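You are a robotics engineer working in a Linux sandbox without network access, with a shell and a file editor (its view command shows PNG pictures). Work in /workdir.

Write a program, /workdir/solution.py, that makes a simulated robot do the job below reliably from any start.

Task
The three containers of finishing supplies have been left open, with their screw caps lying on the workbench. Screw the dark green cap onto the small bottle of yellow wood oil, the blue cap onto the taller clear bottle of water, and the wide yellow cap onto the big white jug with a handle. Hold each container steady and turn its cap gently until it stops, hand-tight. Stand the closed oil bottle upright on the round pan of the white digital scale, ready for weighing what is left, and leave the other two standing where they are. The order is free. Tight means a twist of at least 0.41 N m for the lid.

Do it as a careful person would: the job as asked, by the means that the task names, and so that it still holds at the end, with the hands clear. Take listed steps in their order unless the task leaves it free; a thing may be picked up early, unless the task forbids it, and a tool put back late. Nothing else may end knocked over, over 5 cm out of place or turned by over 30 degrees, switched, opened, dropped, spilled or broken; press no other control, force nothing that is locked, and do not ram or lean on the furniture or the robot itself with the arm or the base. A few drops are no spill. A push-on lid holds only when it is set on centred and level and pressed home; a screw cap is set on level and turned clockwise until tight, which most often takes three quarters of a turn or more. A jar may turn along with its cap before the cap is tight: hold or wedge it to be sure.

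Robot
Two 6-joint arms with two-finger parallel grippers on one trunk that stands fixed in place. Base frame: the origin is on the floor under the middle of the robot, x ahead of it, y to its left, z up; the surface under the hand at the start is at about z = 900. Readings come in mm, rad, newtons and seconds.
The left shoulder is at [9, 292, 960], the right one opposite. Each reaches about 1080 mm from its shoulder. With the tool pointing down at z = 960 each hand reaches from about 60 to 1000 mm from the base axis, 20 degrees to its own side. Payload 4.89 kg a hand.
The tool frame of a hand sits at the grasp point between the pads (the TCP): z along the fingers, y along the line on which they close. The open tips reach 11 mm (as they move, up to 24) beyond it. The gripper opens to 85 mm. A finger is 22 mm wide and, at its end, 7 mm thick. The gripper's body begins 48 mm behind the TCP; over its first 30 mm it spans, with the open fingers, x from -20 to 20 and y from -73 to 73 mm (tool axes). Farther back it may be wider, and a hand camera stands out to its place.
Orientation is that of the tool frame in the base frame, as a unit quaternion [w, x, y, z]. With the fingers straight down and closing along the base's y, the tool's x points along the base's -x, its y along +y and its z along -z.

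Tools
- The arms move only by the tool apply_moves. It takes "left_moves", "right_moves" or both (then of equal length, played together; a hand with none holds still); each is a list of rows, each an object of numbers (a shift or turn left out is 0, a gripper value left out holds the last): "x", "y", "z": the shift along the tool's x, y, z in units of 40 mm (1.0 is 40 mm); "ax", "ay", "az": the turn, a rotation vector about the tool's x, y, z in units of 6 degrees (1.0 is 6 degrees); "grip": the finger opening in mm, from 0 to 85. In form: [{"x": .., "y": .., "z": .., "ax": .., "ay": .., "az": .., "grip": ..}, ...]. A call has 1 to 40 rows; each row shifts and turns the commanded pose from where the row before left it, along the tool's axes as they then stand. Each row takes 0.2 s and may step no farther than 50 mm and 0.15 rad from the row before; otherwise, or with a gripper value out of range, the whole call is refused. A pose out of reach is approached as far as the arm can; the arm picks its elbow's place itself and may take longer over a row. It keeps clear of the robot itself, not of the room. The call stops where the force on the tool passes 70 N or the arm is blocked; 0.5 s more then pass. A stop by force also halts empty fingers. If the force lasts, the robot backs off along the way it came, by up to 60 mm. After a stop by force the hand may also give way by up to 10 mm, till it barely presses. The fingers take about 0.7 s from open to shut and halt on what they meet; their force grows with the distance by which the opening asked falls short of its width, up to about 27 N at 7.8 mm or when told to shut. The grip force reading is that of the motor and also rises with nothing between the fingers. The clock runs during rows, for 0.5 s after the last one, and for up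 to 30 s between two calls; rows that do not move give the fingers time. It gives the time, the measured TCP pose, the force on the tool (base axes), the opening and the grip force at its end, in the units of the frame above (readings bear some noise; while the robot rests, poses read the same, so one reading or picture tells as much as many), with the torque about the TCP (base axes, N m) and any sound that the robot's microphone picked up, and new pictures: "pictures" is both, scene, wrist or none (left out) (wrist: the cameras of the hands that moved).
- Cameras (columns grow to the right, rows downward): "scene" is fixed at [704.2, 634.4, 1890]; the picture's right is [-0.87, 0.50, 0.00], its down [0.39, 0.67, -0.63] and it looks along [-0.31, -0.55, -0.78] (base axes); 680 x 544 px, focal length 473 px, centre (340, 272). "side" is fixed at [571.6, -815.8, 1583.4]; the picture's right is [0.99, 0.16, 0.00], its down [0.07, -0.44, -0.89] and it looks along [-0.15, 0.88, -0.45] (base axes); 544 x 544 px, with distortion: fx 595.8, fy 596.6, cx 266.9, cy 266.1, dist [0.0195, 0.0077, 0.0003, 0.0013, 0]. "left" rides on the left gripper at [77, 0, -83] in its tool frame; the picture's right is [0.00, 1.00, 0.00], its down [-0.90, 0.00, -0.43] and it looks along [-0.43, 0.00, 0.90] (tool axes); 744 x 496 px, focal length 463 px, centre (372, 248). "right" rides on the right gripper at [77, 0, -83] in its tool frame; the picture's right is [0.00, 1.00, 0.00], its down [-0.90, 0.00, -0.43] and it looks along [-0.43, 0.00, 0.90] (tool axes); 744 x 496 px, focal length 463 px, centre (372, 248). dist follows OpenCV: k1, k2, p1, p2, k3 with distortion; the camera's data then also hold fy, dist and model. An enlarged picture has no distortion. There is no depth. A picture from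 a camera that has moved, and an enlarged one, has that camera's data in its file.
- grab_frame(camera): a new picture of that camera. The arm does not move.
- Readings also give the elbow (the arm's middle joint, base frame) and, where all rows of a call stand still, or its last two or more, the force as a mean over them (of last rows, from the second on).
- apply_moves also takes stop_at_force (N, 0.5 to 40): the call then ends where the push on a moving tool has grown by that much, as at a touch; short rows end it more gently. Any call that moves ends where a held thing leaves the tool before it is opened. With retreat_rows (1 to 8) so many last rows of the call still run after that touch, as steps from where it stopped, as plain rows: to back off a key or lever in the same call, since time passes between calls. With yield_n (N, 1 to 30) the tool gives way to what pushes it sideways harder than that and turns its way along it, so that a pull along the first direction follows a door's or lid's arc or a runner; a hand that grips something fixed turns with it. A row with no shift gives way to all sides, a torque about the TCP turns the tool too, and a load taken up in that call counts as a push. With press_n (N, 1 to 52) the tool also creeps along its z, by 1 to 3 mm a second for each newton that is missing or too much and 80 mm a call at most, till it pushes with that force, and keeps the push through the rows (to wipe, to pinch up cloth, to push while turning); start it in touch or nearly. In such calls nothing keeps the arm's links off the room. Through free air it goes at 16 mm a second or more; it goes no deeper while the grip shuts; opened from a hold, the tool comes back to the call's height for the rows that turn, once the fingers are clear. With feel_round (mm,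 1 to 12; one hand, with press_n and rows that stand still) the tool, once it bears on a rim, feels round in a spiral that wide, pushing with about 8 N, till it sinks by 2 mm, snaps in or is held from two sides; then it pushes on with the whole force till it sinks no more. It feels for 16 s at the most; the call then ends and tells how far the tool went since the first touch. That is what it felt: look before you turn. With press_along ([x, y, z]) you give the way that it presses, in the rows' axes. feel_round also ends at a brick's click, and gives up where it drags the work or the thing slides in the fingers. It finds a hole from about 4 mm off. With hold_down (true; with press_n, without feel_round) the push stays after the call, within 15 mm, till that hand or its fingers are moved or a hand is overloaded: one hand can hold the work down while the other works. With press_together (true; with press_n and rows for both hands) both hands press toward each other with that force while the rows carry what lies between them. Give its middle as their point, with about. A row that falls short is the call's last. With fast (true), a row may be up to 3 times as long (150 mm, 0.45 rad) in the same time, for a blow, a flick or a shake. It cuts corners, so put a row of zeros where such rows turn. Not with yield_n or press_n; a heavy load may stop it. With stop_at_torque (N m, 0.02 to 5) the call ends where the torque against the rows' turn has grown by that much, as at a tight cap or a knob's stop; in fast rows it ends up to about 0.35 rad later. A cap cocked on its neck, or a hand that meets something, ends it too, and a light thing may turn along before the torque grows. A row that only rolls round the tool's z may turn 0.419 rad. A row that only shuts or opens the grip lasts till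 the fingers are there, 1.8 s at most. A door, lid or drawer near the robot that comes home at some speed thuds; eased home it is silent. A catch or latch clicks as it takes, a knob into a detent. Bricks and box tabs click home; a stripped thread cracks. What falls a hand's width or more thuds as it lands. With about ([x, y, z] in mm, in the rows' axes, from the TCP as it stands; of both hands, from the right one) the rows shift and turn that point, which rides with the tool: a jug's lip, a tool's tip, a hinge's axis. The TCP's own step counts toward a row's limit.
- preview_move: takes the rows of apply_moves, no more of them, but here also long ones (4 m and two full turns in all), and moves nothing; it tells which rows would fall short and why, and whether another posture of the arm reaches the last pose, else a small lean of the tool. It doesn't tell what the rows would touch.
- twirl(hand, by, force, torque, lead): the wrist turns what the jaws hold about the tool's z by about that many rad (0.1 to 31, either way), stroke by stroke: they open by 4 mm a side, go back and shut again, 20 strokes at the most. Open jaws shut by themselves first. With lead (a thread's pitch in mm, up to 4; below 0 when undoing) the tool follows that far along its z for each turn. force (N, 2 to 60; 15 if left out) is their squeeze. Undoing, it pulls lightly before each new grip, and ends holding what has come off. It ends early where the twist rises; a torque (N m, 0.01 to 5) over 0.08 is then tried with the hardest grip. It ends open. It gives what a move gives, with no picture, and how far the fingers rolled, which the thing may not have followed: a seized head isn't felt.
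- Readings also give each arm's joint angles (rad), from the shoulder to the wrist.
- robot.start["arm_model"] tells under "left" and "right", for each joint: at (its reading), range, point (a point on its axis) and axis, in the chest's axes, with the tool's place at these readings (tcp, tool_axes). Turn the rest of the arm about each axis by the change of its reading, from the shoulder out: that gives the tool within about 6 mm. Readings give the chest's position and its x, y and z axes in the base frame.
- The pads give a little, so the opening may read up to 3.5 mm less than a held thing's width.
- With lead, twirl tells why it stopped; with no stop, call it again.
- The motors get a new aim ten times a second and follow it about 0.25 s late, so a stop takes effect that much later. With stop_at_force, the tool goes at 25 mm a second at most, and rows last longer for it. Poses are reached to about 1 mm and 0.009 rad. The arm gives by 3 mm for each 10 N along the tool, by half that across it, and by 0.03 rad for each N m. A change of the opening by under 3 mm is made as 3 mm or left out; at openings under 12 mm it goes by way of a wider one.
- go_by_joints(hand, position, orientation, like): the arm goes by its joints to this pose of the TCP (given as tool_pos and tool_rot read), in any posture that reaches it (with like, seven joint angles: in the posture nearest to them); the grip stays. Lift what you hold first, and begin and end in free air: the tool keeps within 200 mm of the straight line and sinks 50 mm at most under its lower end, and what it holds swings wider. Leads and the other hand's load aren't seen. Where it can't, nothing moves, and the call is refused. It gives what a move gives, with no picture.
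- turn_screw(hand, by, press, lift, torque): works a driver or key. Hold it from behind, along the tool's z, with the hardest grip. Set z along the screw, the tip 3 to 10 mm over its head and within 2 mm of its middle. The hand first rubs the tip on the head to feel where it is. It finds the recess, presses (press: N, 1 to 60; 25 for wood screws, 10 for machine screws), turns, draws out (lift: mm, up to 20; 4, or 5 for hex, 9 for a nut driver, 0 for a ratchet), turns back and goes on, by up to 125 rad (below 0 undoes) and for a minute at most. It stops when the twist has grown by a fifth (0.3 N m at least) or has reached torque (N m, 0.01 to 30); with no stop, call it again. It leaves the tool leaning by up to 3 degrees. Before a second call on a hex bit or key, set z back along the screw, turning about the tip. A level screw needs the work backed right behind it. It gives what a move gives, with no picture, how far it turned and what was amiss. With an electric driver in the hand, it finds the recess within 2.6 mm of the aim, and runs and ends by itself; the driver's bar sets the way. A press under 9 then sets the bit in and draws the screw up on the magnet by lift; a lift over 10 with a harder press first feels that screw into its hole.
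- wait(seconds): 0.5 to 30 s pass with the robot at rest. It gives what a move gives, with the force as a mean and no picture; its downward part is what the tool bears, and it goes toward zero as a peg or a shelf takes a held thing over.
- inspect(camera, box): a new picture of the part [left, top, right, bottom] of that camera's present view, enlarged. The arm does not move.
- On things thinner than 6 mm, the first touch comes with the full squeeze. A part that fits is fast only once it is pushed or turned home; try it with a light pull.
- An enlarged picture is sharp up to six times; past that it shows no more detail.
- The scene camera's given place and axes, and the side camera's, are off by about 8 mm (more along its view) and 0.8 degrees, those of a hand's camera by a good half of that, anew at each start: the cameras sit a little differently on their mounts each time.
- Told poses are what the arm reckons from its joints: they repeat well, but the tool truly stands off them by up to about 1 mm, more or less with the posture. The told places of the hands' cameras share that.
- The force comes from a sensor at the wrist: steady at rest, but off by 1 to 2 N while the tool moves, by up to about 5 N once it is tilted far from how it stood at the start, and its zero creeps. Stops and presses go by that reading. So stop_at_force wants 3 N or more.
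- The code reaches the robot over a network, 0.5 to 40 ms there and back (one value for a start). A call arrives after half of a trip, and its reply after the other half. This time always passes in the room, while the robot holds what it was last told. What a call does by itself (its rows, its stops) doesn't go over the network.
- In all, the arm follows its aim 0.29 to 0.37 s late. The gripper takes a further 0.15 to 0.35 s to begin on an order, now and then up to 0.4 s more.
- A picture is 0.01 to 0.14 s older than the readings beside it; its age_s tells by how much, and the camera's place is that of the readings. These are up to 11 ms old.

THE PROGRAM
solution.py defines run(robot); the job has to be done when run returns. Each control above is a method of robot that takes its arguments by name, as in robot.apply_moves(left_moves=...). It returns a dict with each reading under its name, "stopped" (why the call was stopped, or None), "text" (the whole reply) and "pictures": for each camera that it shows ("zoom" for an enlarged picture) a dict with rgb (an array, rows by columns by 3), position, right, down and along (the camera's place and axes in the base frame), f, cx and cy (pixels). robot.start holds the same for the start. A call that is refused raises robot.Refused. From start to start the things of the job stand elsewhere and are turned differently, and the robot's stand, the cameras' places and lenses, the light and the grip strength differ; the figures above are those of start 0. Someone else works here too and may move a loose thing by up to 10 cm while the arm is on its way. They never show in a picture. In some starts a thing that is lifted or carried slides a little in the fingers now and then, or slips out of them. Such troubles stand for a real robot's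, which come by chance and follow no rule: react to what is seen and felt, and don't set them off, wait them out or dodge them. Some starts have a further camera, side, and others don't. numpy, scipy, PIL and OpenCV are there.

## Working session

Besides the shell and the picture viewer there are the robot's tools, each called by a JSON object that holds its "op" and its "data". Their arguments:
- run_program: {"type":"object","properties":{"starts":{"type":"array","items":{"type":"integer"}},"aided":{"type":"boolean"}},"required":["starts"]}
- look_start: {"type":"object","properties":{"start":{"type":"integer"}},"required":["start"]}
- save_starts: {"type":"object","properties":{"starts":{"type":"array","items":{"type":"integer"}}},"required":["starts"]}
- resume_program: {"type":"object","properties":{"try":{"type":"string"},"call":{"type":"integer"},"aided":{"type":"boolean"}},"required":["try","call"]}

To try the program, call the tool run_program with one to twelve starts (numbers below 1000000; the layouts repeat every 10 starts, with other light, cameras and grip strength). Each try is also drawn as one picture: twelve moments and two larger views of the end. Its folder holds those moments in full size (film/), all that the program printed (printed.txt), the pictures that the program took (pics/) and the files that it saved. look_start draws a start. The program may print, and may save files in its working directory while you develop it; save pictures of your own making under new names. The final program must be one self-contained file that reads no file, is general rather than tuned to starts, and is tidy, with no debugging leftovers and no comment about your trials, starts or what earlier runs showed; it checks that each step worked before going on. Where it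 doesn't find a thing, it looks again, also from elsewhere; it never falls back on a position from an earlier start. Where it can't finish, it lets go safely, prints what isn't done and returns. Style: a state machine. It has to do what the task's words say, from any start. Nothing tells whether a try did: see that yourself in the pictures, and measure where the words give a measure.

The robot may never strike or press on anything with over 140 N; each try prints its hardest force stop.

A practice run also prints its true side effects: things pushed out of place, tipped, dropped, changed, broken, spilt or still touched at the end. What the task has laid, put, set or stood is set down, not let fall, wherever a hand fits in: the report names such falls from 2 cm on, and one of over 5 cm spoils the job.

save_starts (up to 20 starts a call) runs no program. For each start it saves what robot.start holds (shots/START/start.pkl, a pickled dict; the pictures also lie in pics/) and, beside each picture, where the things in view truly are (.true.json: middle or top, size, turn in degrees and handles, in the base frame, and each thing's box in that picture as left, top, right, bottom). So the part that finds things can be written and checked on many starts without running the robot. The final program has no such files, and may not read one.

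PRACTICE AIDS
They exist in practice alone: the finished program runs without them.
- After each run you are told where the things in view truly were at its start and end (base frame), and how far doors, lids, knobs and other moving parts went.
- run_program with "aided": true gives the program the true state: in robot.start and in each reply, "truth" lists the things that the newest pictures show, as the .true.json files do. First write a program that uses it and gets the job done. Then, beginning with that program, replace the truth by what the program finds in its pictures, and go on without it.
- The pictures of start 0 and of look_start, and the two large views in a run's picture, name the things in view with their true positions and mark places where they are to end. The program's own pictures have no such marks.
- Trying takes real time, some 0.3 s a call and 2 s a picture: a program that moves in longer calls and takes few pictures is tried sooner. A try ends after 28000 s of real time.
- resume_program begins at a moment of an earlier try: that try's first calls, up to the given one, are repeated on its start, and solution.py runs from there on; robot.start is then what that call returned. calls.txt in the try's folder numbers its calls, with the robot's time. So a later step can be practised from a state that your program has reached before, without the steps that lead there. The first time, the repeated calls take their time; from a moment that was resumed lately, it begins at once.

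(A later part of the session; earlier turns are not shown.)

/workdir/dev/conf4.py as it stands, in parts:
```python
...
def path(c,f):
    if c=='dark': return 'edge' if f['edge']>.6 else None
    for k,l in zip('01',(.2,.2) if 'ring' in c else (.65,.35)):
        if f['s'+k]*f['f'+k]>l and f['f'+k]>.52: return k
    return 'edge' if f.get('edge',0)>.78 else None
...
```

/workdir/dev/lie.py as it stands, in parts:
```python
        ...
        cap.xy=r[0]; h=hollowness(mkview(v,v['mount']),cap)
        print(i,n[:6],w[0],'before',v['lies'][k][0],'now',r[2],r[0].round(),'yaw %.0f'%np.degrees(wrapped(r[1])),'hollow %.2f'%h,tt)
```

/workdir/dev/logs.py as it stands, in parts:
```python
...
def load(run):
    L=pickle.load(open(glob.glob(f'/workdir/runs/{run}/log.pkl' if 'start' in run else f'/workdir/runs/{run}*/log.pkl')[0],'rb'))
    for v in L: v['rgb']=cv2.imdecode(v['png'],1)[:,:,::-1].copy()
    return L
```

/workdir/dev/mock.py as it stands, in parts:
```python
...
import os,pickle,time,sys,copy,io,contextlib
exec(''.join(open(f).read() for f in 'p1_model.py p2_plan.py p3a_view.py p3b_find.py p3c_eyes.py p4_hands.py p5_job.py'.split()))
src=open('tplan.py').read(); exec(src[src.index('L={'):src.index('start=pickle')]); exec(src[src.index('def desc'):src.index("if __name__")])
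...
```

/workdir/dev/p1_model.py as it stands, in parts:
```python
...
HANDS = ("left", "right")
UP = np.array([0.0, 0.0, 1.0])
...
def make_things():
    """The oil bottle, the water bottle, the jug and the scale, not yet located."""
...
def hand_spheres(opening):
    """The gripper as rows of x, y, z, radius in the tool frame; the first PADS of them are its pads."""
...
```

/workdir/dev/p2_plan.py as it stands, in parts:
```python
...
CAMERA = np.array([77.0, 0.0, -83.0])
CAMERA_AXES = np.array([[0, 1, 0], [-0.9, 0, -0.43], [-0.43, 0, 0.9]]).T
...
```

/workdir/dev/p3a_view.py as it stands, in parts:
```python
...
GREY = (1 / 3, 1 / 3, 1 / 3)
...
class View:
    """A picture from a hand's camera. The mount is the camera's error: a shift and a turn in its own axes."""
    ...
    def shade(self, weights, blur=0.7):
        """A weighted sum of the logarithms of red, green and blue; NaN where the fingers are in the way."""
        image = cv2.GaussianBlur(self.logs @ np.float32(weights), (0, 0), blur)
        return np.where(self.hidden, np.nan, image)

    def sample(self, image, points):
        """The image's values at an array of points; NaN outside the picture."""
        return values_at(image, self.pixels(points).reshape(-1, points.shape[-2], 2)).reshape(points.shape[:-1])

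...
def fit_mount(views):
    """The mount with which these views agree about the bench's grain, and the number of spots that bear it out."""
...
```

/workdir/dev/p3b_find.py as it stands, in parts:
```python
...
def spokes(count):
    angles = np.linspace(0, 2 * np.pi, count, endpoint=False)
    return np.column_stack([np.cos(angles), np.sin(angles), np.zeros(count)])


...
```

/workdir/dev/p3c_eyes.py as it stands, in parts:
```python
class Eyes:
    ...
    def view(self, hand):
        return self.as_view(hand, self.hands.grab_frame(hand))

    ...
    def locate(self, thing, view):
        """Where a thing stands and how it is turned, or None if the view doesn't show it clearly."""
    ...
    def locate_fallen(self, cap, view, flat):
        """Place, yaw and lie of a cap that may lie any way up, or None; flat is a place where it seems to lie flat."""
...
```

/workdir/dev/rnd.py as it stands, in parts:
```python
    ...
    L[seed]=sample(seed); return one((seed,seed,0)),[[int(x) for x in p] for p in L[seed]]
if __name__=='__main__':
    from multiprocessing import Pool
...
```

{"op": "run_program", "data": {"starts": [100,101,102,103,104,105,106,107,108,109,110,111], "aided": false}}

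```text
start 100: the program ran to its end; ended at 569 s after 384 calls; force stops 0; side effects: none; picture: runs/027_start100/film.png
truly, at the start (base frame, mm): bottle of wood oil middle [439.0, 78.0, 974.0], turned 128.0 degrees; bottle of clean water middle [426.0, -52.0, 994.0], turned -126.0 degrees; deionised water jug middle [477.0, -200.0, 1034.0], turned 176.0 degrees; scale pan top [782.0, 291.0, 937.0], turned -90.0 degrees; lid middle [300.0, -200.0, 911.0], turned -90.0 degrees; lid middle [300.0, 50.0, 908.0], turned -90.0 degrees; lid middle [330.0, 270.0, 908.0], turned -90.0 degrees
truly, at the end (base frame, mm): bottle of wood oil middle [781.0, 292.0, 1012.0], turned 38.0 degrees; bottle of clean water middle [425.0, -52.0, 994.0], turned -128.0 degrees; deionised water jug middle [477.0, -200.0, 1034.0], turned 176.0 degrees; scale pan top [782.0, 291.0, 937.0], turned -90.0 degrees; lid middle [477.0, -200.0, 1160.0], turned 56.0 degrees; lid middle [425.0, -52.0, 1083.0], turned 14.0 degrees
truly, parts that move: blue scale tare button slides from 0 (shut) to 2 (open) mm: -0 at the start, -0 to -0 on the way, -0 at the end; pink scale power button slides from 0 (shut) to 2 (open) mm: -0 at the start, -0 to -0 on the way, -0 at the end
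The dark green cap is on the oil bottle, at 0.71 N m.
The blue cap is on the water bottle, at 0.62 N m.
The yellow cap is on the jug, at 1.23 N m.
Done: all three caps are tight and the oil bottle stands on the scale.

start 101: the program ran to its end; ended at 644 s after 431 calls; force stops 0; side effects: none; picture: runs/027_start101/film.png
truly, at the start (base frame, mm): bottle of wood oil middle [353.0, 191.0, 974.0], turned 97.0 degrees; bottle of clean water middle [475.0, 116.0, 994.0], turned 102.0 degrees; deionised water jug middle [508.0, -83.0, 1034.0], turned -149.0 degrees; scale pan top [832.0, 341.0, 937.0], turned -90.0 degrees; lid middle [350.0, -150.0, 911.0], turned -90.0 degrees; lid middle [350.0, 100.0, 908.0], turned -90.0 degrees
truly, at the end (base frame, mm): bottle of wood oil middle [832.0, 339.0, 1012.0], turned -35.0 degrees; bottle of clean water middle [475.0, 116.0, 994.0], turned 103.0 degrees; deionised water jug middle [508.0, -83.0, 1034.0], turned -151.0 degrees; scale pan top [832.0, 341.0, 937.0], turned -90.0 degrees; lid middle [508.0, -83.0, 1160.0], turned 37.0 degrees; lid middle [475.0, 116.0, 1083.0], turned 41.0 degrees
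truly, parts that move: blue scale tare button slides from 0 (shut) to 2 (open) mm: -0 at the start, -0 to -0 on the way, -0 at the end; pink scale power button slides from 0 (shut) to 2 (open) mm: -0 at the start, -0 to -0 on the way, -0 at the end
The dark green cap is on the oil bottle, at 0.61 N m.
The blue cap is on the water bottle, at 0.59 N m.
The yellow cap is on the jug, at 0.97 N m.
Done: all three caps are tight and the oil bottle stands on the scale.

start 102: the program ran to its end; ended at 627 s after 410 calls; force stops 0; side effects: none; picture: runs/027_start102/film.png
truly, at the start (base frame, mm): bottle of wood oil middle [540.0, 230.0, 974.0], turned -98.0 degrees; bottle of clean water middle [668.0, 22.0, 994.0], turned 43.0 degrees; deionised water jug middle [663.0, -377.0, 1034.0], turned 51.0 degrees; scale pan top [832.0, 291.0, 937.0], turned -90.0 degrees; lid middle [350.0, -200.0, 911.0], turned -90.0 degrees
truly, at the end (base frame, mm): bottle of wood oil middle [831.0, 294.0, 1012.0], turned 131.0 degrees; bottle of clean water middle [669.0, 20.0, 994.0], turned 45.0 degrees; deionised water jug middle [663.0, -377.0, 1034.0], turned 49.0 degrees; scale pan top [832.0, 291.0, 937.0], turned -90.0 degrees; lid middle [663.0, -377.0, 1160.0], turned 36.0 degrees
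truly, parts that move: pink scale power button slides from 0 (shut) to 2 (open) mm: -0 at the start, -0 to -0 on the way, -0 at the end; blue scale tare button slides from 0 (shut) to 2 (open) mm: -0 at the start, -0 to -0 on the way, -0 at the end
The dark green cap is on the oil bottle, at 0.80 N m.
The blue cap is on the water bottle, at 0.66 N m.
The yellow cap is on the jug, at 1.07 N m.
Done: all three caps are tight and the oil bottle stands on the scale.

start 103: the program ran to its end; ended at 1635 s after 1025 calls; force stops 0; side effects: none; picture: runs/027_start103/film.png
truly, at the start (base frame, mm): bottle of wood oil middle [612.0, 231.0, 974.0], turned 119.0 degrees; bottle of clean water middle [399.0, 132.0, 994.0], turned -70.0 degrees; deionised water jug middle [521.0, -404.0, 1034.0], turned -168.0 degrees; scale pan top [881.0, 292.0, 937.0], turned -90.0 degrees; lid middle [400.0, 50.0, 908.0], turned -90.0 degrees; lid middle [430.0, 270.0, 908.0], turned -90.0 degrees
truly, at the end (base frame, mm): bottle of wood oil middle [880.0, 294.0, 1012.0], turned 91.0 degrees; bottle of clean water middle [399.0, 132.0, 994.0], turned -70.0 degrees; deionised water jug middle [521.0, -404.0, 1034.0], turned -169.0 degrees; scale pan top [881.0, 292.0, 937.0], turned -90.0 degrees; lid middle [521.0, -404.0, 1160.0], turned 109.0 degrees; lid middle [399.0, 132.0, 1083.0], turned 145.0 degrees
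truly, parts that move: blue scale tare button slides from 0 (shut) to 2 (open) mm: -0 at the start, -0 to -0 on the way, -0 at the end; pink scale power button slides from 0 (shut) to 2 (open) mm: -0 at the start, -0 to -0 on the way, -0 at the end
The dark green cap is on the oil bottle, at 0.72 N m.
The blue cap is on the water bottle, at 0.67 N m.
Setback in steady_container: the right arm did not get through: stopped in row 6 (right hand): the held thing left the tool; the commanded pose is now the measured one
Setback in put_cap_down: the right arm did not get through: stopped in row 7 (right hand): the held thing left the tool; the commanded pose is now the measured one
Setback in put_cap_down: the right arm did not get through: stopped in row 7 (right hand): the held thing left the tool; the commanded pose is now the measured one
The yellow cap is on the jug, at 1.04 N m.
Done: all three caps are tight and the oil bottle stands on the scale.

start 104: the program ran to its end; ended at 550 s after 385 calls; force stops 0; side effects: none; picture: runs/027_start104/film.png
truly, at the start (base frame, mm): bottle of wood oil middle [423.0, 120.0, 974.0], turned -78.0 degrees; bottle of clean water middle [504.0, -68.0, 994.0], turned -20.0 degrees; deionised water jug middle [467.0, -396.0, 1034.0], turned -104.0 degrees; scale pan top [832.0, 291.0, 937.0], turned -90.0 degrees; lid middle [350.0, -200.0, 911.0], turned -90.0 degrees
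truly, at the end (base frame, mm): bottle of wood oil middle [832.0, 290.0, 1012.0], turned -169.0 degrees; bottle of clean water middle [503.0, -69.0, 994.0], turned -21.0 degrees; deionised water jug middle [466.0, -396.0, 1034.0], turned -105.0 degrees; scale pan top [832.0, 291.0, 937.0], turned -90.0 degrees; lid middle [466.0, -396.0, 1160.0], turned 28.0 degrees; lid middle [503.0, -69.0, 1083.0], turned 23.0 degrees
truly, parts that move: blue scale tare button slides from 0 (shut) to 2 (open) mm: -0 at the start, -0 to -0 on the way, -0 at the end; pink scale power button slides from 0 (shut) to 2 (open) mm: -0 at the start, -0 to -0 on the way, -0 at the end
The dark green cap is on the oil bottle, at 0.63 N m.
The blue cap is on the water bottle, at 0.66 N m.
The yellow cap is on the jug, at 0.99 N m.
Done: all three caps are tight and the oil bottle stands on the scale.

start 105: the program ran to its end; ended at 617 s after 423 calls; force stops 0; side effects: none; picture: runs/027_start105/film.png
truly, at the start (base frame, mm): bottle of wood oil middle [614.0, 328.0, 974.0], turned -3.0 degrees; bottle of clean water middle [565.0, 103.0, 994.0], turned 38.0 degrees; deionised water jug middle [527.0, -344.0, 1034.0], turned -22.0 degrees; scale pan top [882.0, 341.0, 937.0], turned -90.0 degrees
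truly, at the end (base frame, mm): bottle of wood oil middle [881.0, 341.0, 1012.0], turned -135.0 degrees; bottle of clean water middle [564.0, 103.0, 994.0], turned 36.0 degrees; deionised water jug middle [527.0, -344.0, 1034.0], turned -22.0 degrees; scale pan top [882.0, 341.0, 937.0], turned -90.0 degrees; lid middle [527.0, -344.0, 1160.0], turned -7.0 degrees; lid middle [564.0, 103.0, 1083.0], turned 35.0 degrees
truly, parts that move: blue scale tare button slides from 0 (shut) to 2 (open) mm: -0 at the start, -0 to -0 on the way, -0 at the end; pink scale power button slides from 0 (shut) to 2 (open) mm: -0 at the start, -0 to -0 on the way, -0 at the end
The dark green cap is on the oil bottle, at 0.70 N m.
The blue cap is on the water bottle, at 0.62 N m.
The yellow cap is on the jug, at 1.07 N m.
Done: all three caps are tight and the oil bottle stands on the scale.

start 106: the program ran to its end; ended at 633 s after 403 calls; force stops 0; side effects: none; picture: runs/027_start106/film.png
truly, at the start (base frame, mm): bottle of wood oil middle [590.0, 164.0, 974.0], turned -17.0 degrees; bottle of clean water middle [626.0, -103.0, 994.0], turned -174.0 degrees; deionised water jug middle [565.0, -378.0, 1034.0], turned -166.0 degrees; scale pan top [882.0, 341.0, 937.0], turned -90.0 degrees; lid middle [400.0, -150.0, 911.0], turned -90.0 degrees; lid middle [400.0, 100.0, 908.0], turned -90.0 degrees
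truly, at the end (base frame, mm): bottle of wood oil middle [881.0, 341.0, 1012.0], turned 114.0 degrees; bottle of clean water middle [624.0, -103.0, 994.0], turned -175.0 degrees; deionised water jug middle [565.0, -378.0, 1034.0], turned -166.0 degrees; scale pan top [882.0, 341.0, 937.0], turned -90.0 degrees; lid middle [565.0, -378.0, 1160.0], turned 34.0 degrees
truly, parts that move: blue scale tare button slides from 0 (shut) to 2 (open) mm: -0 at the start, -0 to -0 on the way, -0 at the end; pink scale power button slides from 0 (shut) to 2 (open) mm: -0 at the start, -0 to -0 on the way, -0 at the end
The dark green cap is on the oil bottle, at 0.64 N m.
The blue cap is on the water bottle, at 0.69 N m.
The yellow cap is on the jug, at 1.07 N m.
Done: all three caps are tight and the oil bottle stands on the scale.

start 107: the program ran to its end; ended at 573 s after 379 calls; force stops 0; side effects: none; picture: runs/027_start107/film.png
truly, at the start (base frame, mm): bottle of wood oil middle [610.0, 127.0, 974.0], turned 16.0 degrees; bottle of clean water middle [534.0, -153.0, 994.0], turned 102.0 degrees; deionised water jug middle [501.0, -361.0, 1034.0], turned 58.0 degrees; scale pan top [782.0, 291.0, 937.0], turned -90.0 degrees; lid middle [300.0, -200.0, 911.0], turned -90.0 degrees; lid middle [300.0, 50.0, 908.0], turned -90.0 degrees
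truly, at the end (base frame, mm): bottle of wood oil middle [784.0, 293.0, 1012.0], turned 105.0 degrees; bottle of clean water middle [534.0, -154.0, 994.0], turned 102.0 degrees; deionised water jug middle [500.0, -361.0, 1034.0], turned 56.0 degrees; scale pan top [782.0, 291.0, 937.0], turned -90.0 degrees; lid middle [500.0, -361.0, 1160.0], turned 34.0 degrees; lid middle [534.0, -154.0, 1083.0], turned 30.0 degrees
truly, parts that move: blue scale tare button slides from 0 (shut) to 2 (open) mm: -0 at the start, -0 to -0 on the way, -0 at the end; pink scale power button slides from 0 (shut) to 2 (open) mm: -0 at the start, -0 to -0 on the way, -0 at the end
The dark green cap is on the oil bottle, at 0.62 N m.
The blue cap is on the water bottle, at 0.72 N m.
The yellow cap is on the jug, at 0.95 N m.
Done: all three caps are tight and the oil bottle stands on the scale.

start 108: the program ran to its end; ended at 593 s after 401 calls; force stops 0; side effects: none; picture: runs/027_start108/film.png
truly, at the start (base frame, mm): bottle of wood oil middle [496.0, 68.0, 974.0], turned 57.0 degrees; bottle of clean water middle [605.0, 85.0, 994.0], turned 135.0 degrees; deionised water jug middle [580.0, -242.0, 1034.0], turned 113.0 degrees; scale pan top [831.0, 292.0, 937.0], turned -90.0 degrees; lid middle [350.0, -200.0, 911.0], turned -90.0 degrees; lid middle [350.0, 50.0, 908.0], turned -90.0 degrees
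truly, at the end (base frame, mm): bottle of wood oil middle [832.0, 292.0, 1012.0], turned 83.0 degrees; bottle of clean water middle [603.0, 81.0, 994.0], turned 126.0 degrees; deionised water jug middle [578.0, -243.0, 1034.0], turned 109.0 degrees; scale pan top [831.0, 292.0, 937.0], turned -90.0 degrees; lid middle [578.0, -243.0, 1160.0], turned 47.0 degrees
truly, parts that move: blue scale tare button slides from 0 (shut) to 2 (open) mm: -0 at the start, -0 to -0 on the way, -0 at the end; pink scale power button slides from 0 (shut) to 2 (open) mm: -0 at the start, -0 to -0 on the way, -0 at the end
The dark green cap is on the oil bottle, at 0.81 N m.
The blue cap is on the water bottle, at 0.62 N m.
The yellow cap is on the jug, at 0.93 N m.
Done: all three caps are tight and the oil bottle stands on the scale.

start 109: the program ran to its end; ended at 583 s after 395 calls; force stops 0; side effects: none; picture: runs/027_start109/film.png
truly, at the start (base frame, mm): bottle of wood oil middle [633.0, 139.0, 974.0], turned -169.0 degrees; bottle of clean water middle [462.0, -38.0, 994.0], turned -40.0 degrees; deionised water jug middle [539.0, -267.0, 1034.0], turned -102.0 degrees; scale pan top [882.0, 291.0, 937.0], turned -90.0 degrees; lid middle [400.0, -200.0, 911.0], turned -90.0 degrees; lid middle [430.0, 270.0, 908.0], turned -90.0 degrees; lid middle [400.0, 50.0, 908.0], turned -90.0 degrees
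truly, at the end (base frame, mm): bottle of wood oil middle [885.0, 293.0, 1012.0], turned -78.0 degrees; bottle of clean water middle [461.0, -40.0, 994.0], turned -43.0 degrees; deionised water jug middle [539.0, -267.0, 1034.0], turned -102.0 degrees; scale pan top [882.0, 291.0, 937.0], turned -90.0 degrees; lid middle [539.0, -267.0, 1160.0], turned 47.0 degrees; lid middle [461.0, -40.0, 1083.0], turned -13.0 degrees
truly, parts that move: blue scale tare button slides from 0 (shut) to 2 (open) mm: -0 at the start, -0 to -0 on the way, -0 at the end; pink scale power button slides from 0 (shut) to 2 (open) mm: -0 at the start, -0 to -0 on the way, -0 at the end
The dark green cap is on the oil bottle, at 0.74 N m.
The blue cap is on the water bottle, at 0.65 N m.
The yellow cap is on the jug, at 1.06 N m.
Done: all three caps are tight and the oil bottle stands on the scale.

start 110: the program ran to its end; ended at 562 s after 382 calls; force stops 0; side effects: none; picture: runs/027_start110/film.png
truly, at the start (base frame, mm): bottle of wood oil middle [439.0, 78.0, 974.0], turned 128.0 degrees; bottle of clean water middle [426.0, -52.0, 994.0], turned -126.0 degrees; deionised water jug middle [477.0, -200.0, 1034.0], turned 176.0 degrees; scale pan top [782.0, 291.0, 937.0], turned -90.0 degrees; lid middle [300.0, -200.0, 911.0], turned -90.0 degrees
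truly, at the end (base frame, mm): bottle of wood oil middle [781.0, 293.0, 1012.0], turned 39.0 degrees; bottle of clean water middle [426.0, -53.0, 994.0], turned -127.0 degrees; deionised water jug middle [477.0, -200.0, 1034.0], turned 176.0 degrees; scale pan top [782.0, 291.0, 937.0], turned -90.0 degrees; lid middle [477.0, -200.0, 1160.0], turned 56.0 degrees; lid middle [426.0, -53.0, 1083.0], turned 14.0 degrees
truly, parts that move: blue scale tare button slides from 0 (shut) to 2 (open) mm: -0 at the start, -0 to -0 on the way, -0 at the end; pink scale power button slides from 0 (shut) to 2 (open) mm: -0 at the start, -0 to -0 on the way, -0 at the end
The dark green cap is on the oil bottle, at 0.68 N m.
The blue cap is on the water bottle, at 0.70 N m.
The yellow cap is on the jug, at 1.09 N m.
Done: all three caps are tight and the oil bottle stands on the scale.

start 111: the program ran to its end; ended at 713 s after 459 calls; force stops 0; side effects: none; picture: runs/027_start111/film.png
truly, at the start (base frame, mm): bottle of wood oil middle [353.0, 191.0, 974.0], turned 97.0 degrees; bottle of clean water middle [475.0, 116.0, 994.0], turned 102.0 degrees; deionised water jug middle [508.0, -83.0, 1034.0], turned -149.0 degrees; scale pan top [832.0, 341.0, 937.0], turned -90.0 degrees
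truly, at the end (base frame, mm): bottle of wood oil middle [830.0, 338.0, 1012.0], turned -39.0 degrees; bottle of clean water middle [475.0, 116.0, 994.0], turned 103.0 degrees; deionised water jug middle [507.0, -83.0, 1034.0], turned -150.0 degrees; scale pan top [832.0, 341.0, 937.0], turned -90.0 degrees; lid middle [507.0, -83.0, 1160.0], turned 38.0 degrees; lid middle [475.0, 116.0, 1083.0], turned 45.0 degrees
truly, parts that move: blue scale tare button slides from 0 (shut) to 2 (open) mm: -0 at the start, -0 to -0 on the way, -0 at the end; pink scale power button slides from 0 (shut) to 2 (open) mm: -0 at the start, -0 to -0 on the way, -0 at the end
Setback in set_cap: the dark green cap does not go over the neck
The dark green cap is on the oil bottle, at 0.59 N m.
The blue cap is on the water bottle, at 0.61 N m.
The yellow cap is on the jug, at 0.97 N m.
Done: all three caps are tight and the oil bottle stands on the scale.
```

View /workdir/runs/027_start103/film.png

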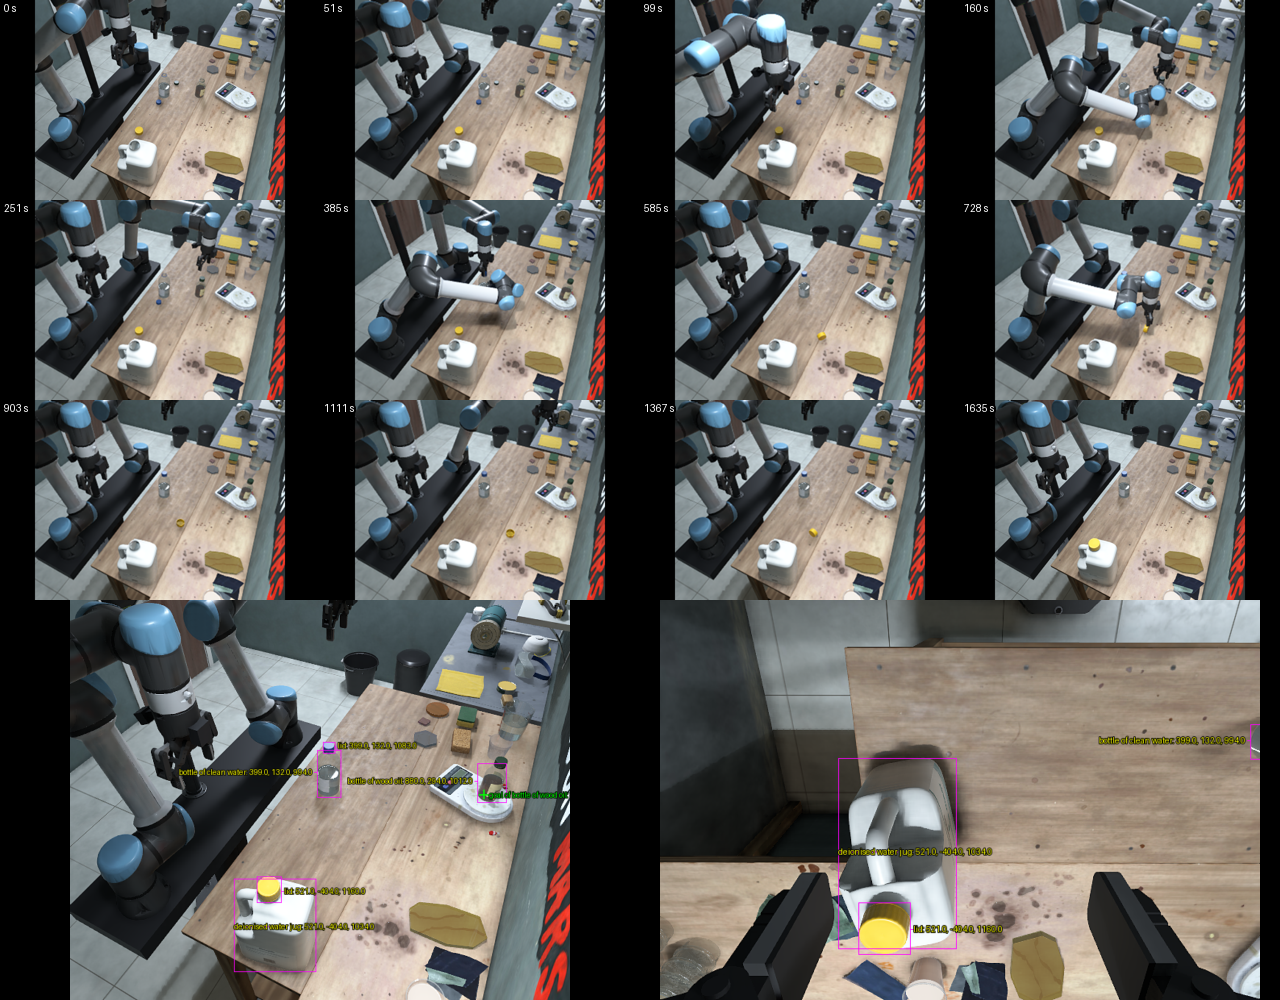

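```bash
cd /workdir/runs/027_start103; ls; ls film | head -30; ls pics | wc -l; head -c 600 calls.txt; echo; grep -n -i "left the tool\|thud\|stopped" calls.txt | cut -c1-220 | head -30
```

```text
calls.txt
film
film.png
pics
printed.txt
solution.py
00_0s.png
01_51s.png
02_99s.png
03_160s.png
04_251s.png
05_385s.png
06_585s.png
07_728s.png
08_903s.png
09_1111s.png
10_1367s.png
11_1635s.png
252
1 2.0 s apply_moves
2 2.8 s apply_moves
3 4.7 s apply_moves
4 5.6 s apply_moves
5 7.9 s apply_moves
6 8.7 s apply_moves
7 8.7 s grab_frame
8 12.6 s apply_moves
9 13.5 s apply_moves
10 13.5 s grab_frame
11 15.8 s apply_moves
12 16.6 s apply_moves
13 16.6 s grab_frame
14 19.3 s apply_moves
15 20.2 s apply_moves
16 20.2 s grab_frame
17 24.1 s apply_moves
18 24.9 s apply_moves
19 24.9 s grab_frame
20 27.2 s apply_moves
21 28.1 s apply_moves
22 28.1 s grab_frame
23 29.5 s apply_moves
24 31.6 s apply_moves
25 32.5 s apply_moves
26 32.5 s grab_frame
27 35.1 s apply_moves
28 35.9 s apply_moves
29 36.8
```

```bash
cd /workdir/runs/027_start103; ls pics | sed -n '1,6p;100,104p'; ls pics/*.png | wc -l; grep grab_frame calls.txt | awk '{printf "%s:%s ", $1, $2}' | fold -w 200
```

```text
000_left.json
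000_left.png
000_right.json
000_right.png
000_scene.json
000_scene.png
267_left.png
270_left.json
270_left.png
274_left.json
274_left.png
126
7:8.7 10:13.5 13:16.6 16:20.2 19:24.9 22:28.1 26:32.5 30:36.8 34:41.6 39:48.4 43:52.3 48:59.7 51:62.6 54:65.8 61:77.5 64:80.6 67:83.8 74:93.8 79:100.3 86:110.0 88:112.5 95:122.6 98:128.4 103:136.9 112
:147.7 160:216.4 169:231.3 174:237.6 180:251.4 184:256.9 197:276.2 207:294.5 211:299.1 220:314.5 222:317.1 230:329.4 233:336.4 237:344.1 247:362.0 295:426.9 303:440.9 307:445.7 311:449.9 318:459.3 320
:461.6 333:479.0 337:484.7 341:488.8 348:499.4 356:514.0 377:551.3 382:557.2 387:563.8 394:575.2 402:589.8 423:630.1 428:636.0 433:642.5 440:654.4 461:690.4 466:696.3 471:702.8 478:714.5 486:728.8 507
:769.2 512:775.2 517:781.8 524:794.1 545:831.1 550:837.9 555:844.5 562:856.9 570:872.9 588:900.4 593:906.4 598:913.0 605:925.0 626:961.8 631:967.8 636:974.4 643:986.0 664:1030.9 669:1036.8 674:1043.3 
681:1055.1 689:1070.2 706:1098.9 711:1104.9 716:1112.0 723:1125.4 731:1144.0 754:1182.3 759:1189.1 764:1195.7 771:1209.2 779:1227.7 800:1267.2 805:1273.4 810:1280.2 817:1294.2 838:1330.8 843:1337.4 84
8:1343.9 855:1357.2 863:1375.8 883:1410.6 888:1417.3 893:1423.8 900:1437.2 921:1476.3 926:1482.3 931:1488.8 938:1502.2 940:1504.7 947:1516.1 952:1527.0 956:1533.1 965:1546.2 1003:1602.6 1014:1622.7 10
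19:1629.2 1023:1632.8 
```

View /workdir/runs/027_start111/film.png

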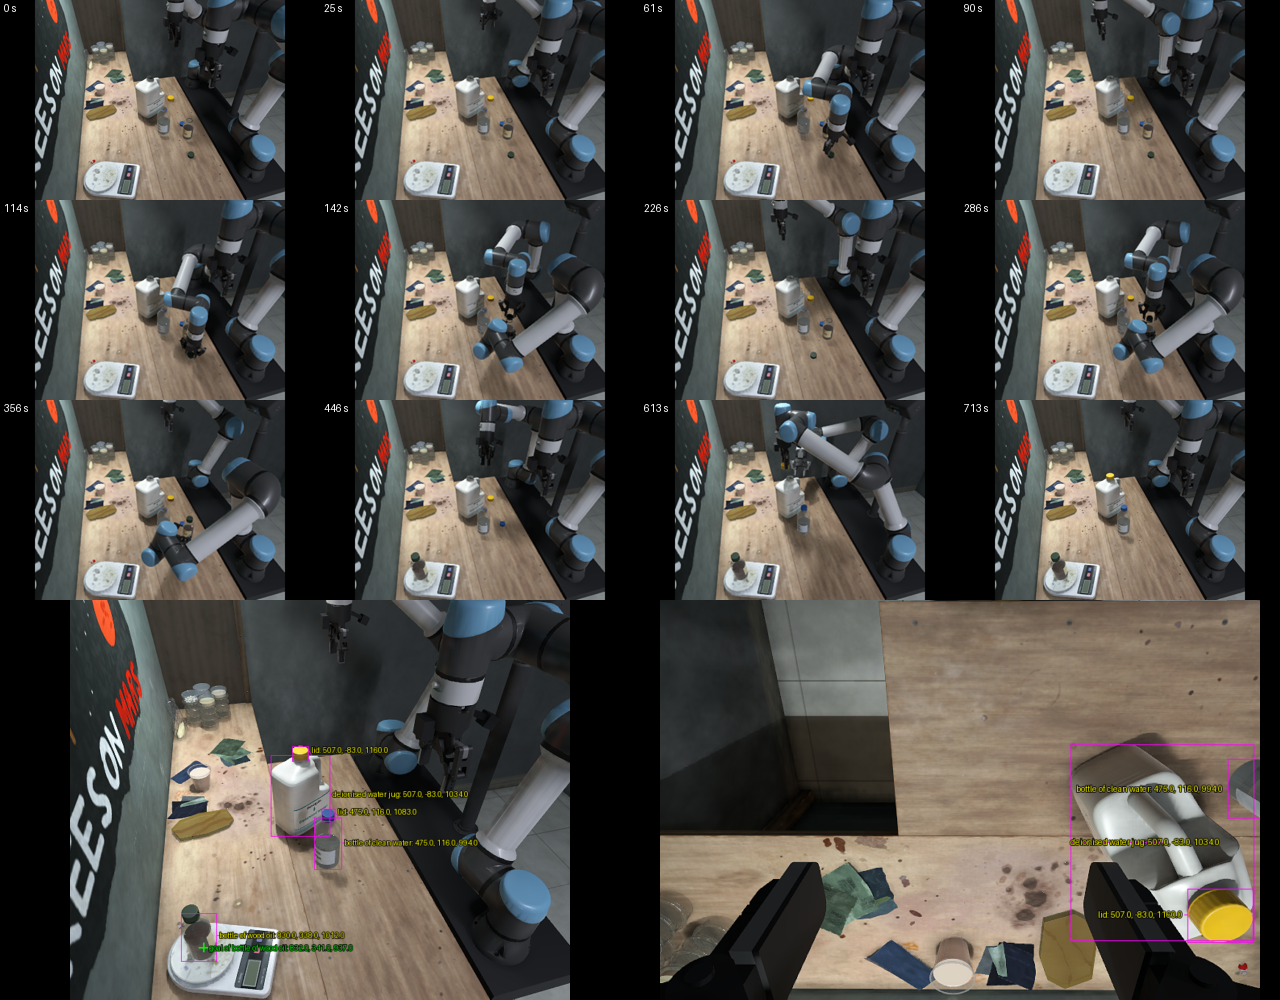

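```bash
cd /workdir/runs/027_start103; python - <<'E'
import cv2,glob,numpy as np,json
ids=[333,394,402,440,478,486,524,562,570,605,643,681,689,723,731,771,779,817,855,863,900,938,940,947]
ims=[]
for i in ids:
    f=glob.glob(f'pics/{i:03d}_*.png')
    if not f: print('no',i); continue
    im=cv2.resize(cv2.imread(f[0]),None,fx=.43,fy=.43,interpolation=cv2.INTER_AREA)
    j=json.load(open(f[0][:-4]+'.json')); 
    cv2.putText(im,f'{i} {f[0][9]} {[int(x) for x in j["position"]]}',(3,14),0,.45,(0,0,255),1)
    ims.append(im)
while len(ims)%4: ims.append(0*ims[0])
cv2.imwrite('/workdir/dev/tmp/m.png',np.vstack([np.hstack(ims[k:k+4]) for k in range(0,len(ims),4)]))
E
```

```text
no 333
no 394
no 402
no 440
no 478
no 486
no 524
no 562
no 605
no 681
no 689
no 723
no 731
no 771
no 779
no 817
no 855
no 863
no 900
no 938
no 940
```

View /workdir/dev/tmp/m.png

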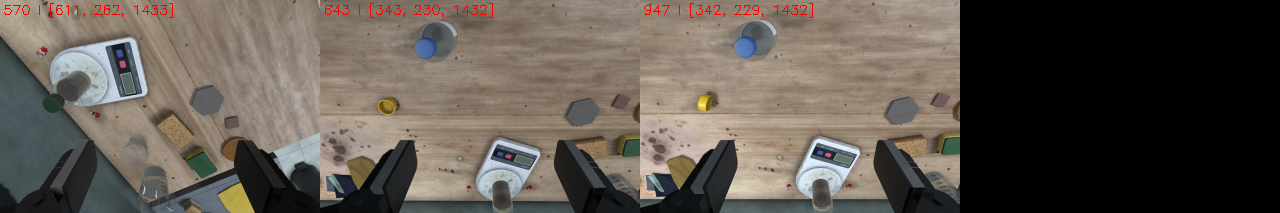

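```bash
cd /workdir/runs/027_start103; python - <<'E'
import cv2,glob,numpy as np,json
fs=[f for f in sorted(glob.glob('pics/*.png'),key=lambda f:int(f[5:].split('_')[0])) if not f.startswith('pics/000')]
calls=[l.split() for l in open('calls.txt') if 'grab_frame' in l]
print(len(fs),len(calls))
ims=[]
for f,c in zip(fs,calls):
    j=json.load(open(f[:-4]+'.json'))
    if int(c[0])<330 or int(c[0])>945 or j['position'][2]>1300: continue
    im=cv2.resize(cv2.imread(f),None,fx=.43,fy=.43,interpolation=cv2.INTER_AREA)
    cv2.putText(im,f'{c[0]} {c[1]} {f.split("_")[1][0]} {[int(x) for x in j["position"]]}',(3,14),0,.45,(0,0,255),1)
    ims.append(im)
while len(ims)%4: ims.append(0*ims[0])
cv2.imwrite('/workdir/dev/tmp/m.png',np.vstack([np.hstack(ims[k:k+4]) for k in range(0,len(ims),4)]))
E
```

```text
122 122
```

View /workdir/dev/tmp/m.png

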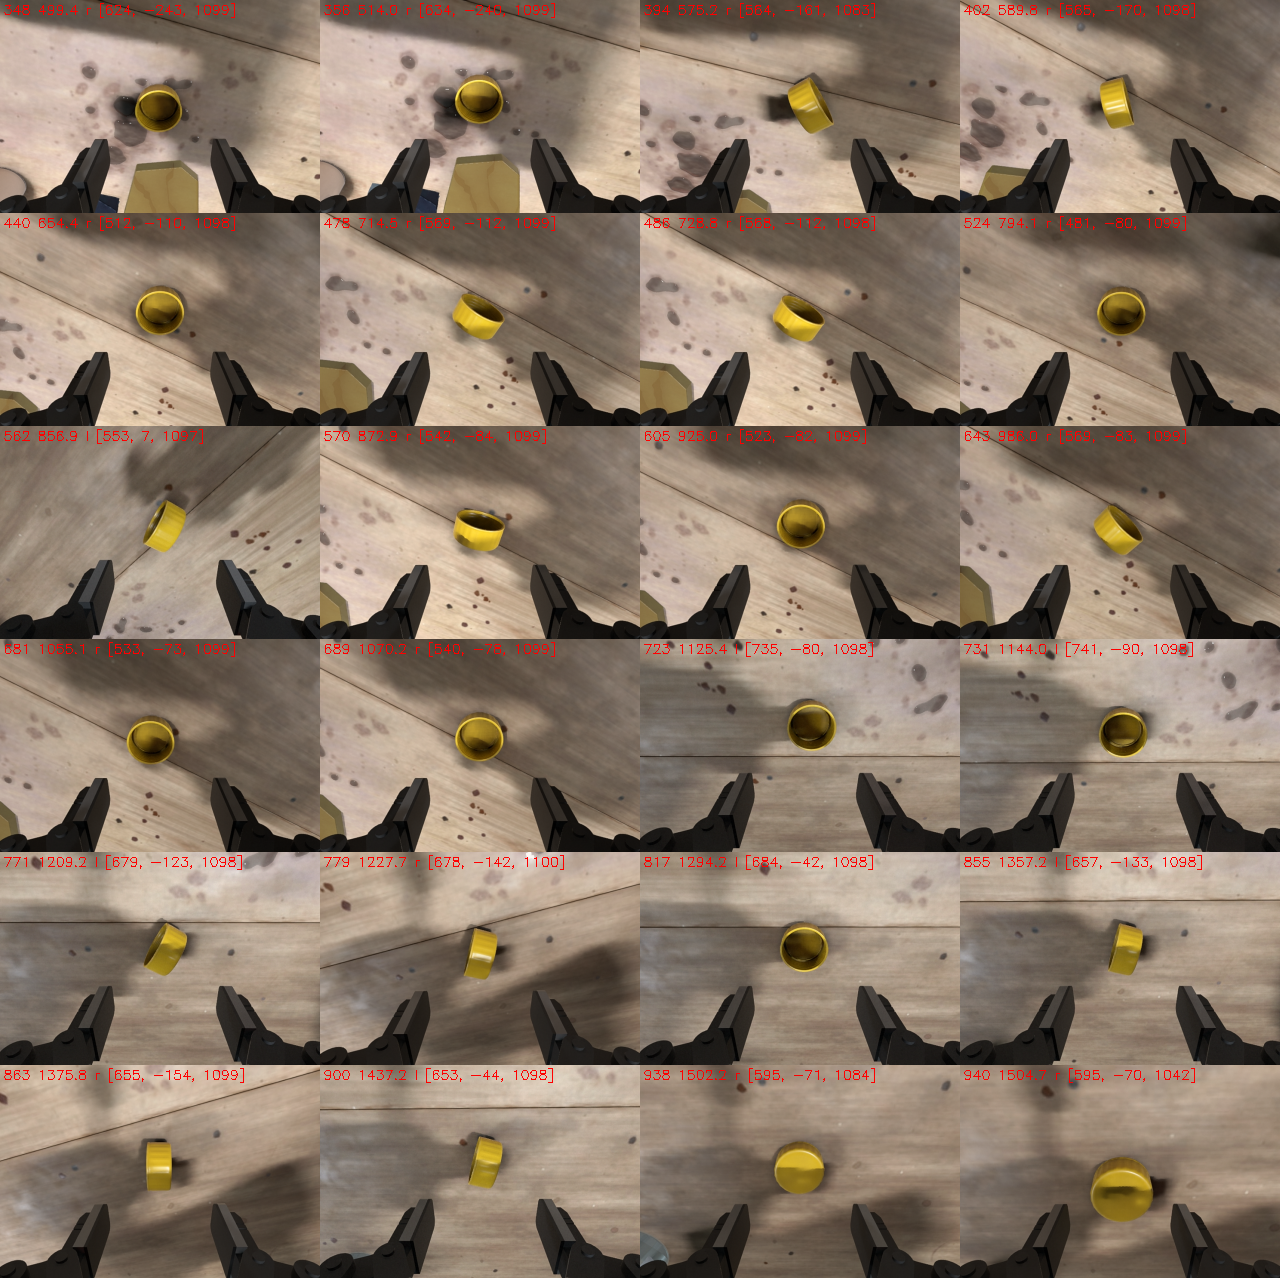

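```bash
cd /workdir/dev; export OMP_NUM_THREADS=1 OPENBLAS_NUM_THREADS=1; cat > replay.py <<'E'
"""Offline access to the pictures of a run made without the debug hooks."""
import glob,json,sys,pickle,os
exec(''.join(open(f).read() for f in 'p1_model.py p2_plan.py p3a_view.py p3b_find.py p3c_eyes.py p4_hands.py p5_job.py'.split()))
def load(f,mount=np.zeros(6),opening=85.):
    j=json.load(open(f[:-4]+'.json')); j['rgb']=cv2.imread(f)[:,:,::-1].copy(); hand=f.split('_')[-1][:-4]
    A=np.column_stack([j[k] for k in('right','down','along')]); R=A@np.linalg.inv(CAMERA_AXES); p=np.array(j['position'])-R@CAMERA
    s=hand_spheres(opening); return View(hand,j,mount,(p+s[:,:3]@R.T,s[:,3]))
class FakeEyes(Eyes):
    def __init__(s,run):
        s.fs=[f for f in sorted(glob.glob(run+'/pics/*.png'),key=lambda f:int(os.path.basename(f).split('_')[0])) if '/000_' not in f]
        s.calls=[int(l.split()[0]) for l in open(run+'/calls.txt') if 'grab_frame' in l]
        s.mounts={};s.wood={}
        for h in HANDS:
            v=load(f'{run}/pics/000_{h}.png'); s.wood[h]=np.median(v.logs[v.hidden==0],axis=0)
            mine=[f for f in s.fs[:20] if h in os.path.basename(f)]
            near=[f for f in mine if json.load(open(f[:-4]+'.json'))['position'][2]<1100][:3]
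            s.mounts[h]=fit_mount([v]+[load(f) for f in mine[:3]+near])[0]
    def at(s,call):
        f=s.fs[s.calls.index(call)]; return load(f,s.mounts[f.split('_')[-1][:-4]],66.)
if __name__=='__main__':
    e=FakeEyes('../runs/027_start103'); print({h:m.round(3) for h,m in e.mounts.items()})
    cap=make_things()[2].cap; cap.fallen=True; cap.xy=np.array([500.,-300])
    _tw=top_way; info=[]
    def top_way(view,cap,centre,axis):
        sight=view.place-centre; near=axis*np.copysign(1,axis@sight)
        ring=spokes(48)@Rotation.align_vectors(near,UP)[0].as_matrix().T
        rim,inside=view.sample(view.shade(GREY),centre+cap.height/2*near+(cap.radius-np.array([1.3,5.0]))[:,None,None]*ring)
        info[:]=['px/mm %.2f'%(view.focal*(near@sight)/(sight@sight)),'rim-in %.2f'%np.nanmedian(rim-inside),'near %.0f'%np.degrees(np.arctan2(near[1],near[0]))]
        return _tw(view,cap,centre,axis)
    for c in e.calls:
        if not 335<c<940: continue
        v=e.at(c); f=e.locate(cap,v); info[:]=[]; r=e.locate_fallen(cap,v,f and f[0])
        if r:
            cap.xy,cap.yaw,cap.lie=r
            if r[2]==1 or v.place[2]<1300: print(c,v.hand[0],int(v.place[2]),r[0].round(),'yaw %.0f'%np.degrees(r[1]),'lie',r[2],'flat' if f else '',*info)
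E
python replay.py 2>&1 | grep -v Warn | cut -c1-150
```

```text
{'left': array([-2.266e+00,  1.794e+00, -4.709e+00, -0.000e+00, -7.000e-03,
       -1.000e-03]), 'right': array([ 7.630e-01, -2.958e+00, -4.737e+00, -1.000e-03, -6.000e-03,
        4.000e-03])}
348 r 1102 [ 710. -221.] yaw 0 lie 2 flat px/mm 1.96 rim-in 0.78 near 0
356 r 1102 [ 710. -221.] yaw 0 lie 2 flat px/mm 2.04 rim-in 0.49 near 0
382 r 1436 [ 633. -133.] yaw -45 lie 1  px/mm 0.00 rim-in -0.02 near 135
394 r 1086 [ 633. -133.] yaw 133 lie 1  px/mm 0.40 rim-in 0.08 near 133
402 r 1101 [ 633. -133.] yaw 133 lie 1  px/mm 0.25 rim-in 0.07 near 133
428 r 1436 [575. -76.] yaw -138 lie 1 flat px/mm 0.36 rim-in -0.02 near -138
440 r 1101 [578. -71.] yaw -138 lie 2 flat px/mm 2.06 rim-in 0.77 near 0
461 l 1437 [636. -75.] yaw -175 lie 1  px/mm 0.28 rim-in 0.21 near -175
466 r 1436 [637. -74.] yaw 175 lie 1  px/mm 0.23 rim-in 0.30 near 175
478 r 1102 [636. -75.] yaw 178 lie 1 flat px/mm 0.83 rim-in 0.28 near 178
486 r 1101 [636. -74.] yaw -180 lie 1 flat px/mm 0.87 rim-in 0.22 near -180
512 r 1436 [546. -47.] yaw -142 lie 1 flat px/mm 0.34 rim-in -0.03 near -142
524 r 1102 [548. -42.] yaw -142 lie 2 flat px/mm 2.05 rim-in 0.77 near 0
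545 l 1438 [609. -46.] yaw -162 lie 1  px/mm 0.19 rim-in 0.17 near -162
550 r 1437 [609. -47.] yaw -171 lie 1 flat px/mm 0.27 rim-in 0.16 near -171
562 l 1102 [609. -48.] yaw -165 lie 1  px/mm 0.50 rim-in 0.09 near -165
570 r 1102 [608. -47.] yaw -166 lie 1 flat px/mm 0.95 rim-in 0.09 near -166
593 r 1435 [587. -50.] yaw -150 lie 1 flat px/mm 0.35 rim-in -0.00 near -150
605 r 1102 [590. -44.] yaw -150 lie 2 flat px/mm 2.04 rim-in 0.62 near 0
626 l 1437 [636. -45.] yaw 171 lie 1  px/mm 0.37 rim-in 0.33 near 171
631 r 1436 [638. -45.] yaw 160 lie 1  px/mm 0.11 rim-in 0.10 near 160
643 r 1102 [637. -45.] yaw 165 lie 1  px/mm 0.71 rim-in 0.22 near 165
664 l 1436 [600. -36.] yaw 172 lie 1 flat px/mm 0.34 rim-in -0.03 near 172
669 r 1437 [603. -47.] yaw -149 lie 1 flat px/mm 0.36 rim-in -0.03 near -149
681 r 1102 [607. -41.] yaw -149 lie 2 flat px/mm 2.02 rim-in 0.75 near 0
689 r 1102 [607. -41.] yaw -149 lie 2 flat px/mm 2.05 rim-in 0.63 near 0
706 l 1436 [660. -80.] yaw -178 lie 1 flat px/mm 0.31 rim-in 0.05 near -178
711 r 1436 [663. -92.] yaw -172 lie 1 flat px/mm 0.32 rim-in 0.02 near -172
723 l 1103 [666. -89.] yaw -172 lie 2 flat px/mm 2.12 rim-in 1.10 near 0
731 l 1103 [666. -89.] yaw -172 lie 2 flat px/mm 2.08 rim-in 1.16 near 0
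754 l 1438 [ 603. -123.] yaw -127 lie 1  px/mm 0.13 rim-in 0.01 near 53
759 r 1436 [ 604. -122.] yaw -120 lie 1 flat px/mm 0.36 rim-in 0.20 near -120
771 l 1103 [ 604. -124.] yaw 60 lie 1  px/mm 0.49 rim-in 0.07 near 60
779 r 1103 [ 605. -123.] yaw 63 lie 1  px/mm 0.20 rim-in 0.01 near 63
805 r 1436 [603. -47.] yaw -149 lie 1 flat px/mm 0.36 rim-in -0.04 near -149
817 l 1103 [606. -43.] yaw -149 lie 2 flat px/mm 2.06 rim-in 1.03 near 0
838 l 1437 [ 582. -133.] yaw -110 lie 1  px/mm 0.26 rim-in 0.24 near 70
843 r 1437 [ 582. -132.] yaw -104 lie 1 flat px/mm 0.33 rim-in 0.17 near -104
855 l 1103 [ 582. -134.] yaw -104 lie 1  px/mm 0.27 rim-in 0.03 near 76
863 r 1102 [ 583. -133.] yaw -104 lie 1  px/mm 0.04 rim-in 0.01 near -104
883 l 1437 [577. -44.] yaw -109 lie 1  px/mm 0.21 rim-in 0.16 near 71
888 r 1436 [577. -42.] yaw -105 lie 1 flat px/mm 0.40 rim-in 0.18 near -105
900 l 1103 [577. -44.] yaw -105 lie 1  px/mm 0.26 rim-in 0.06 near 75
938 r 1087 [519. -70.] yaw -105 lie 0 flat px/mm 2.18 rim-in -0.04 near 0
```

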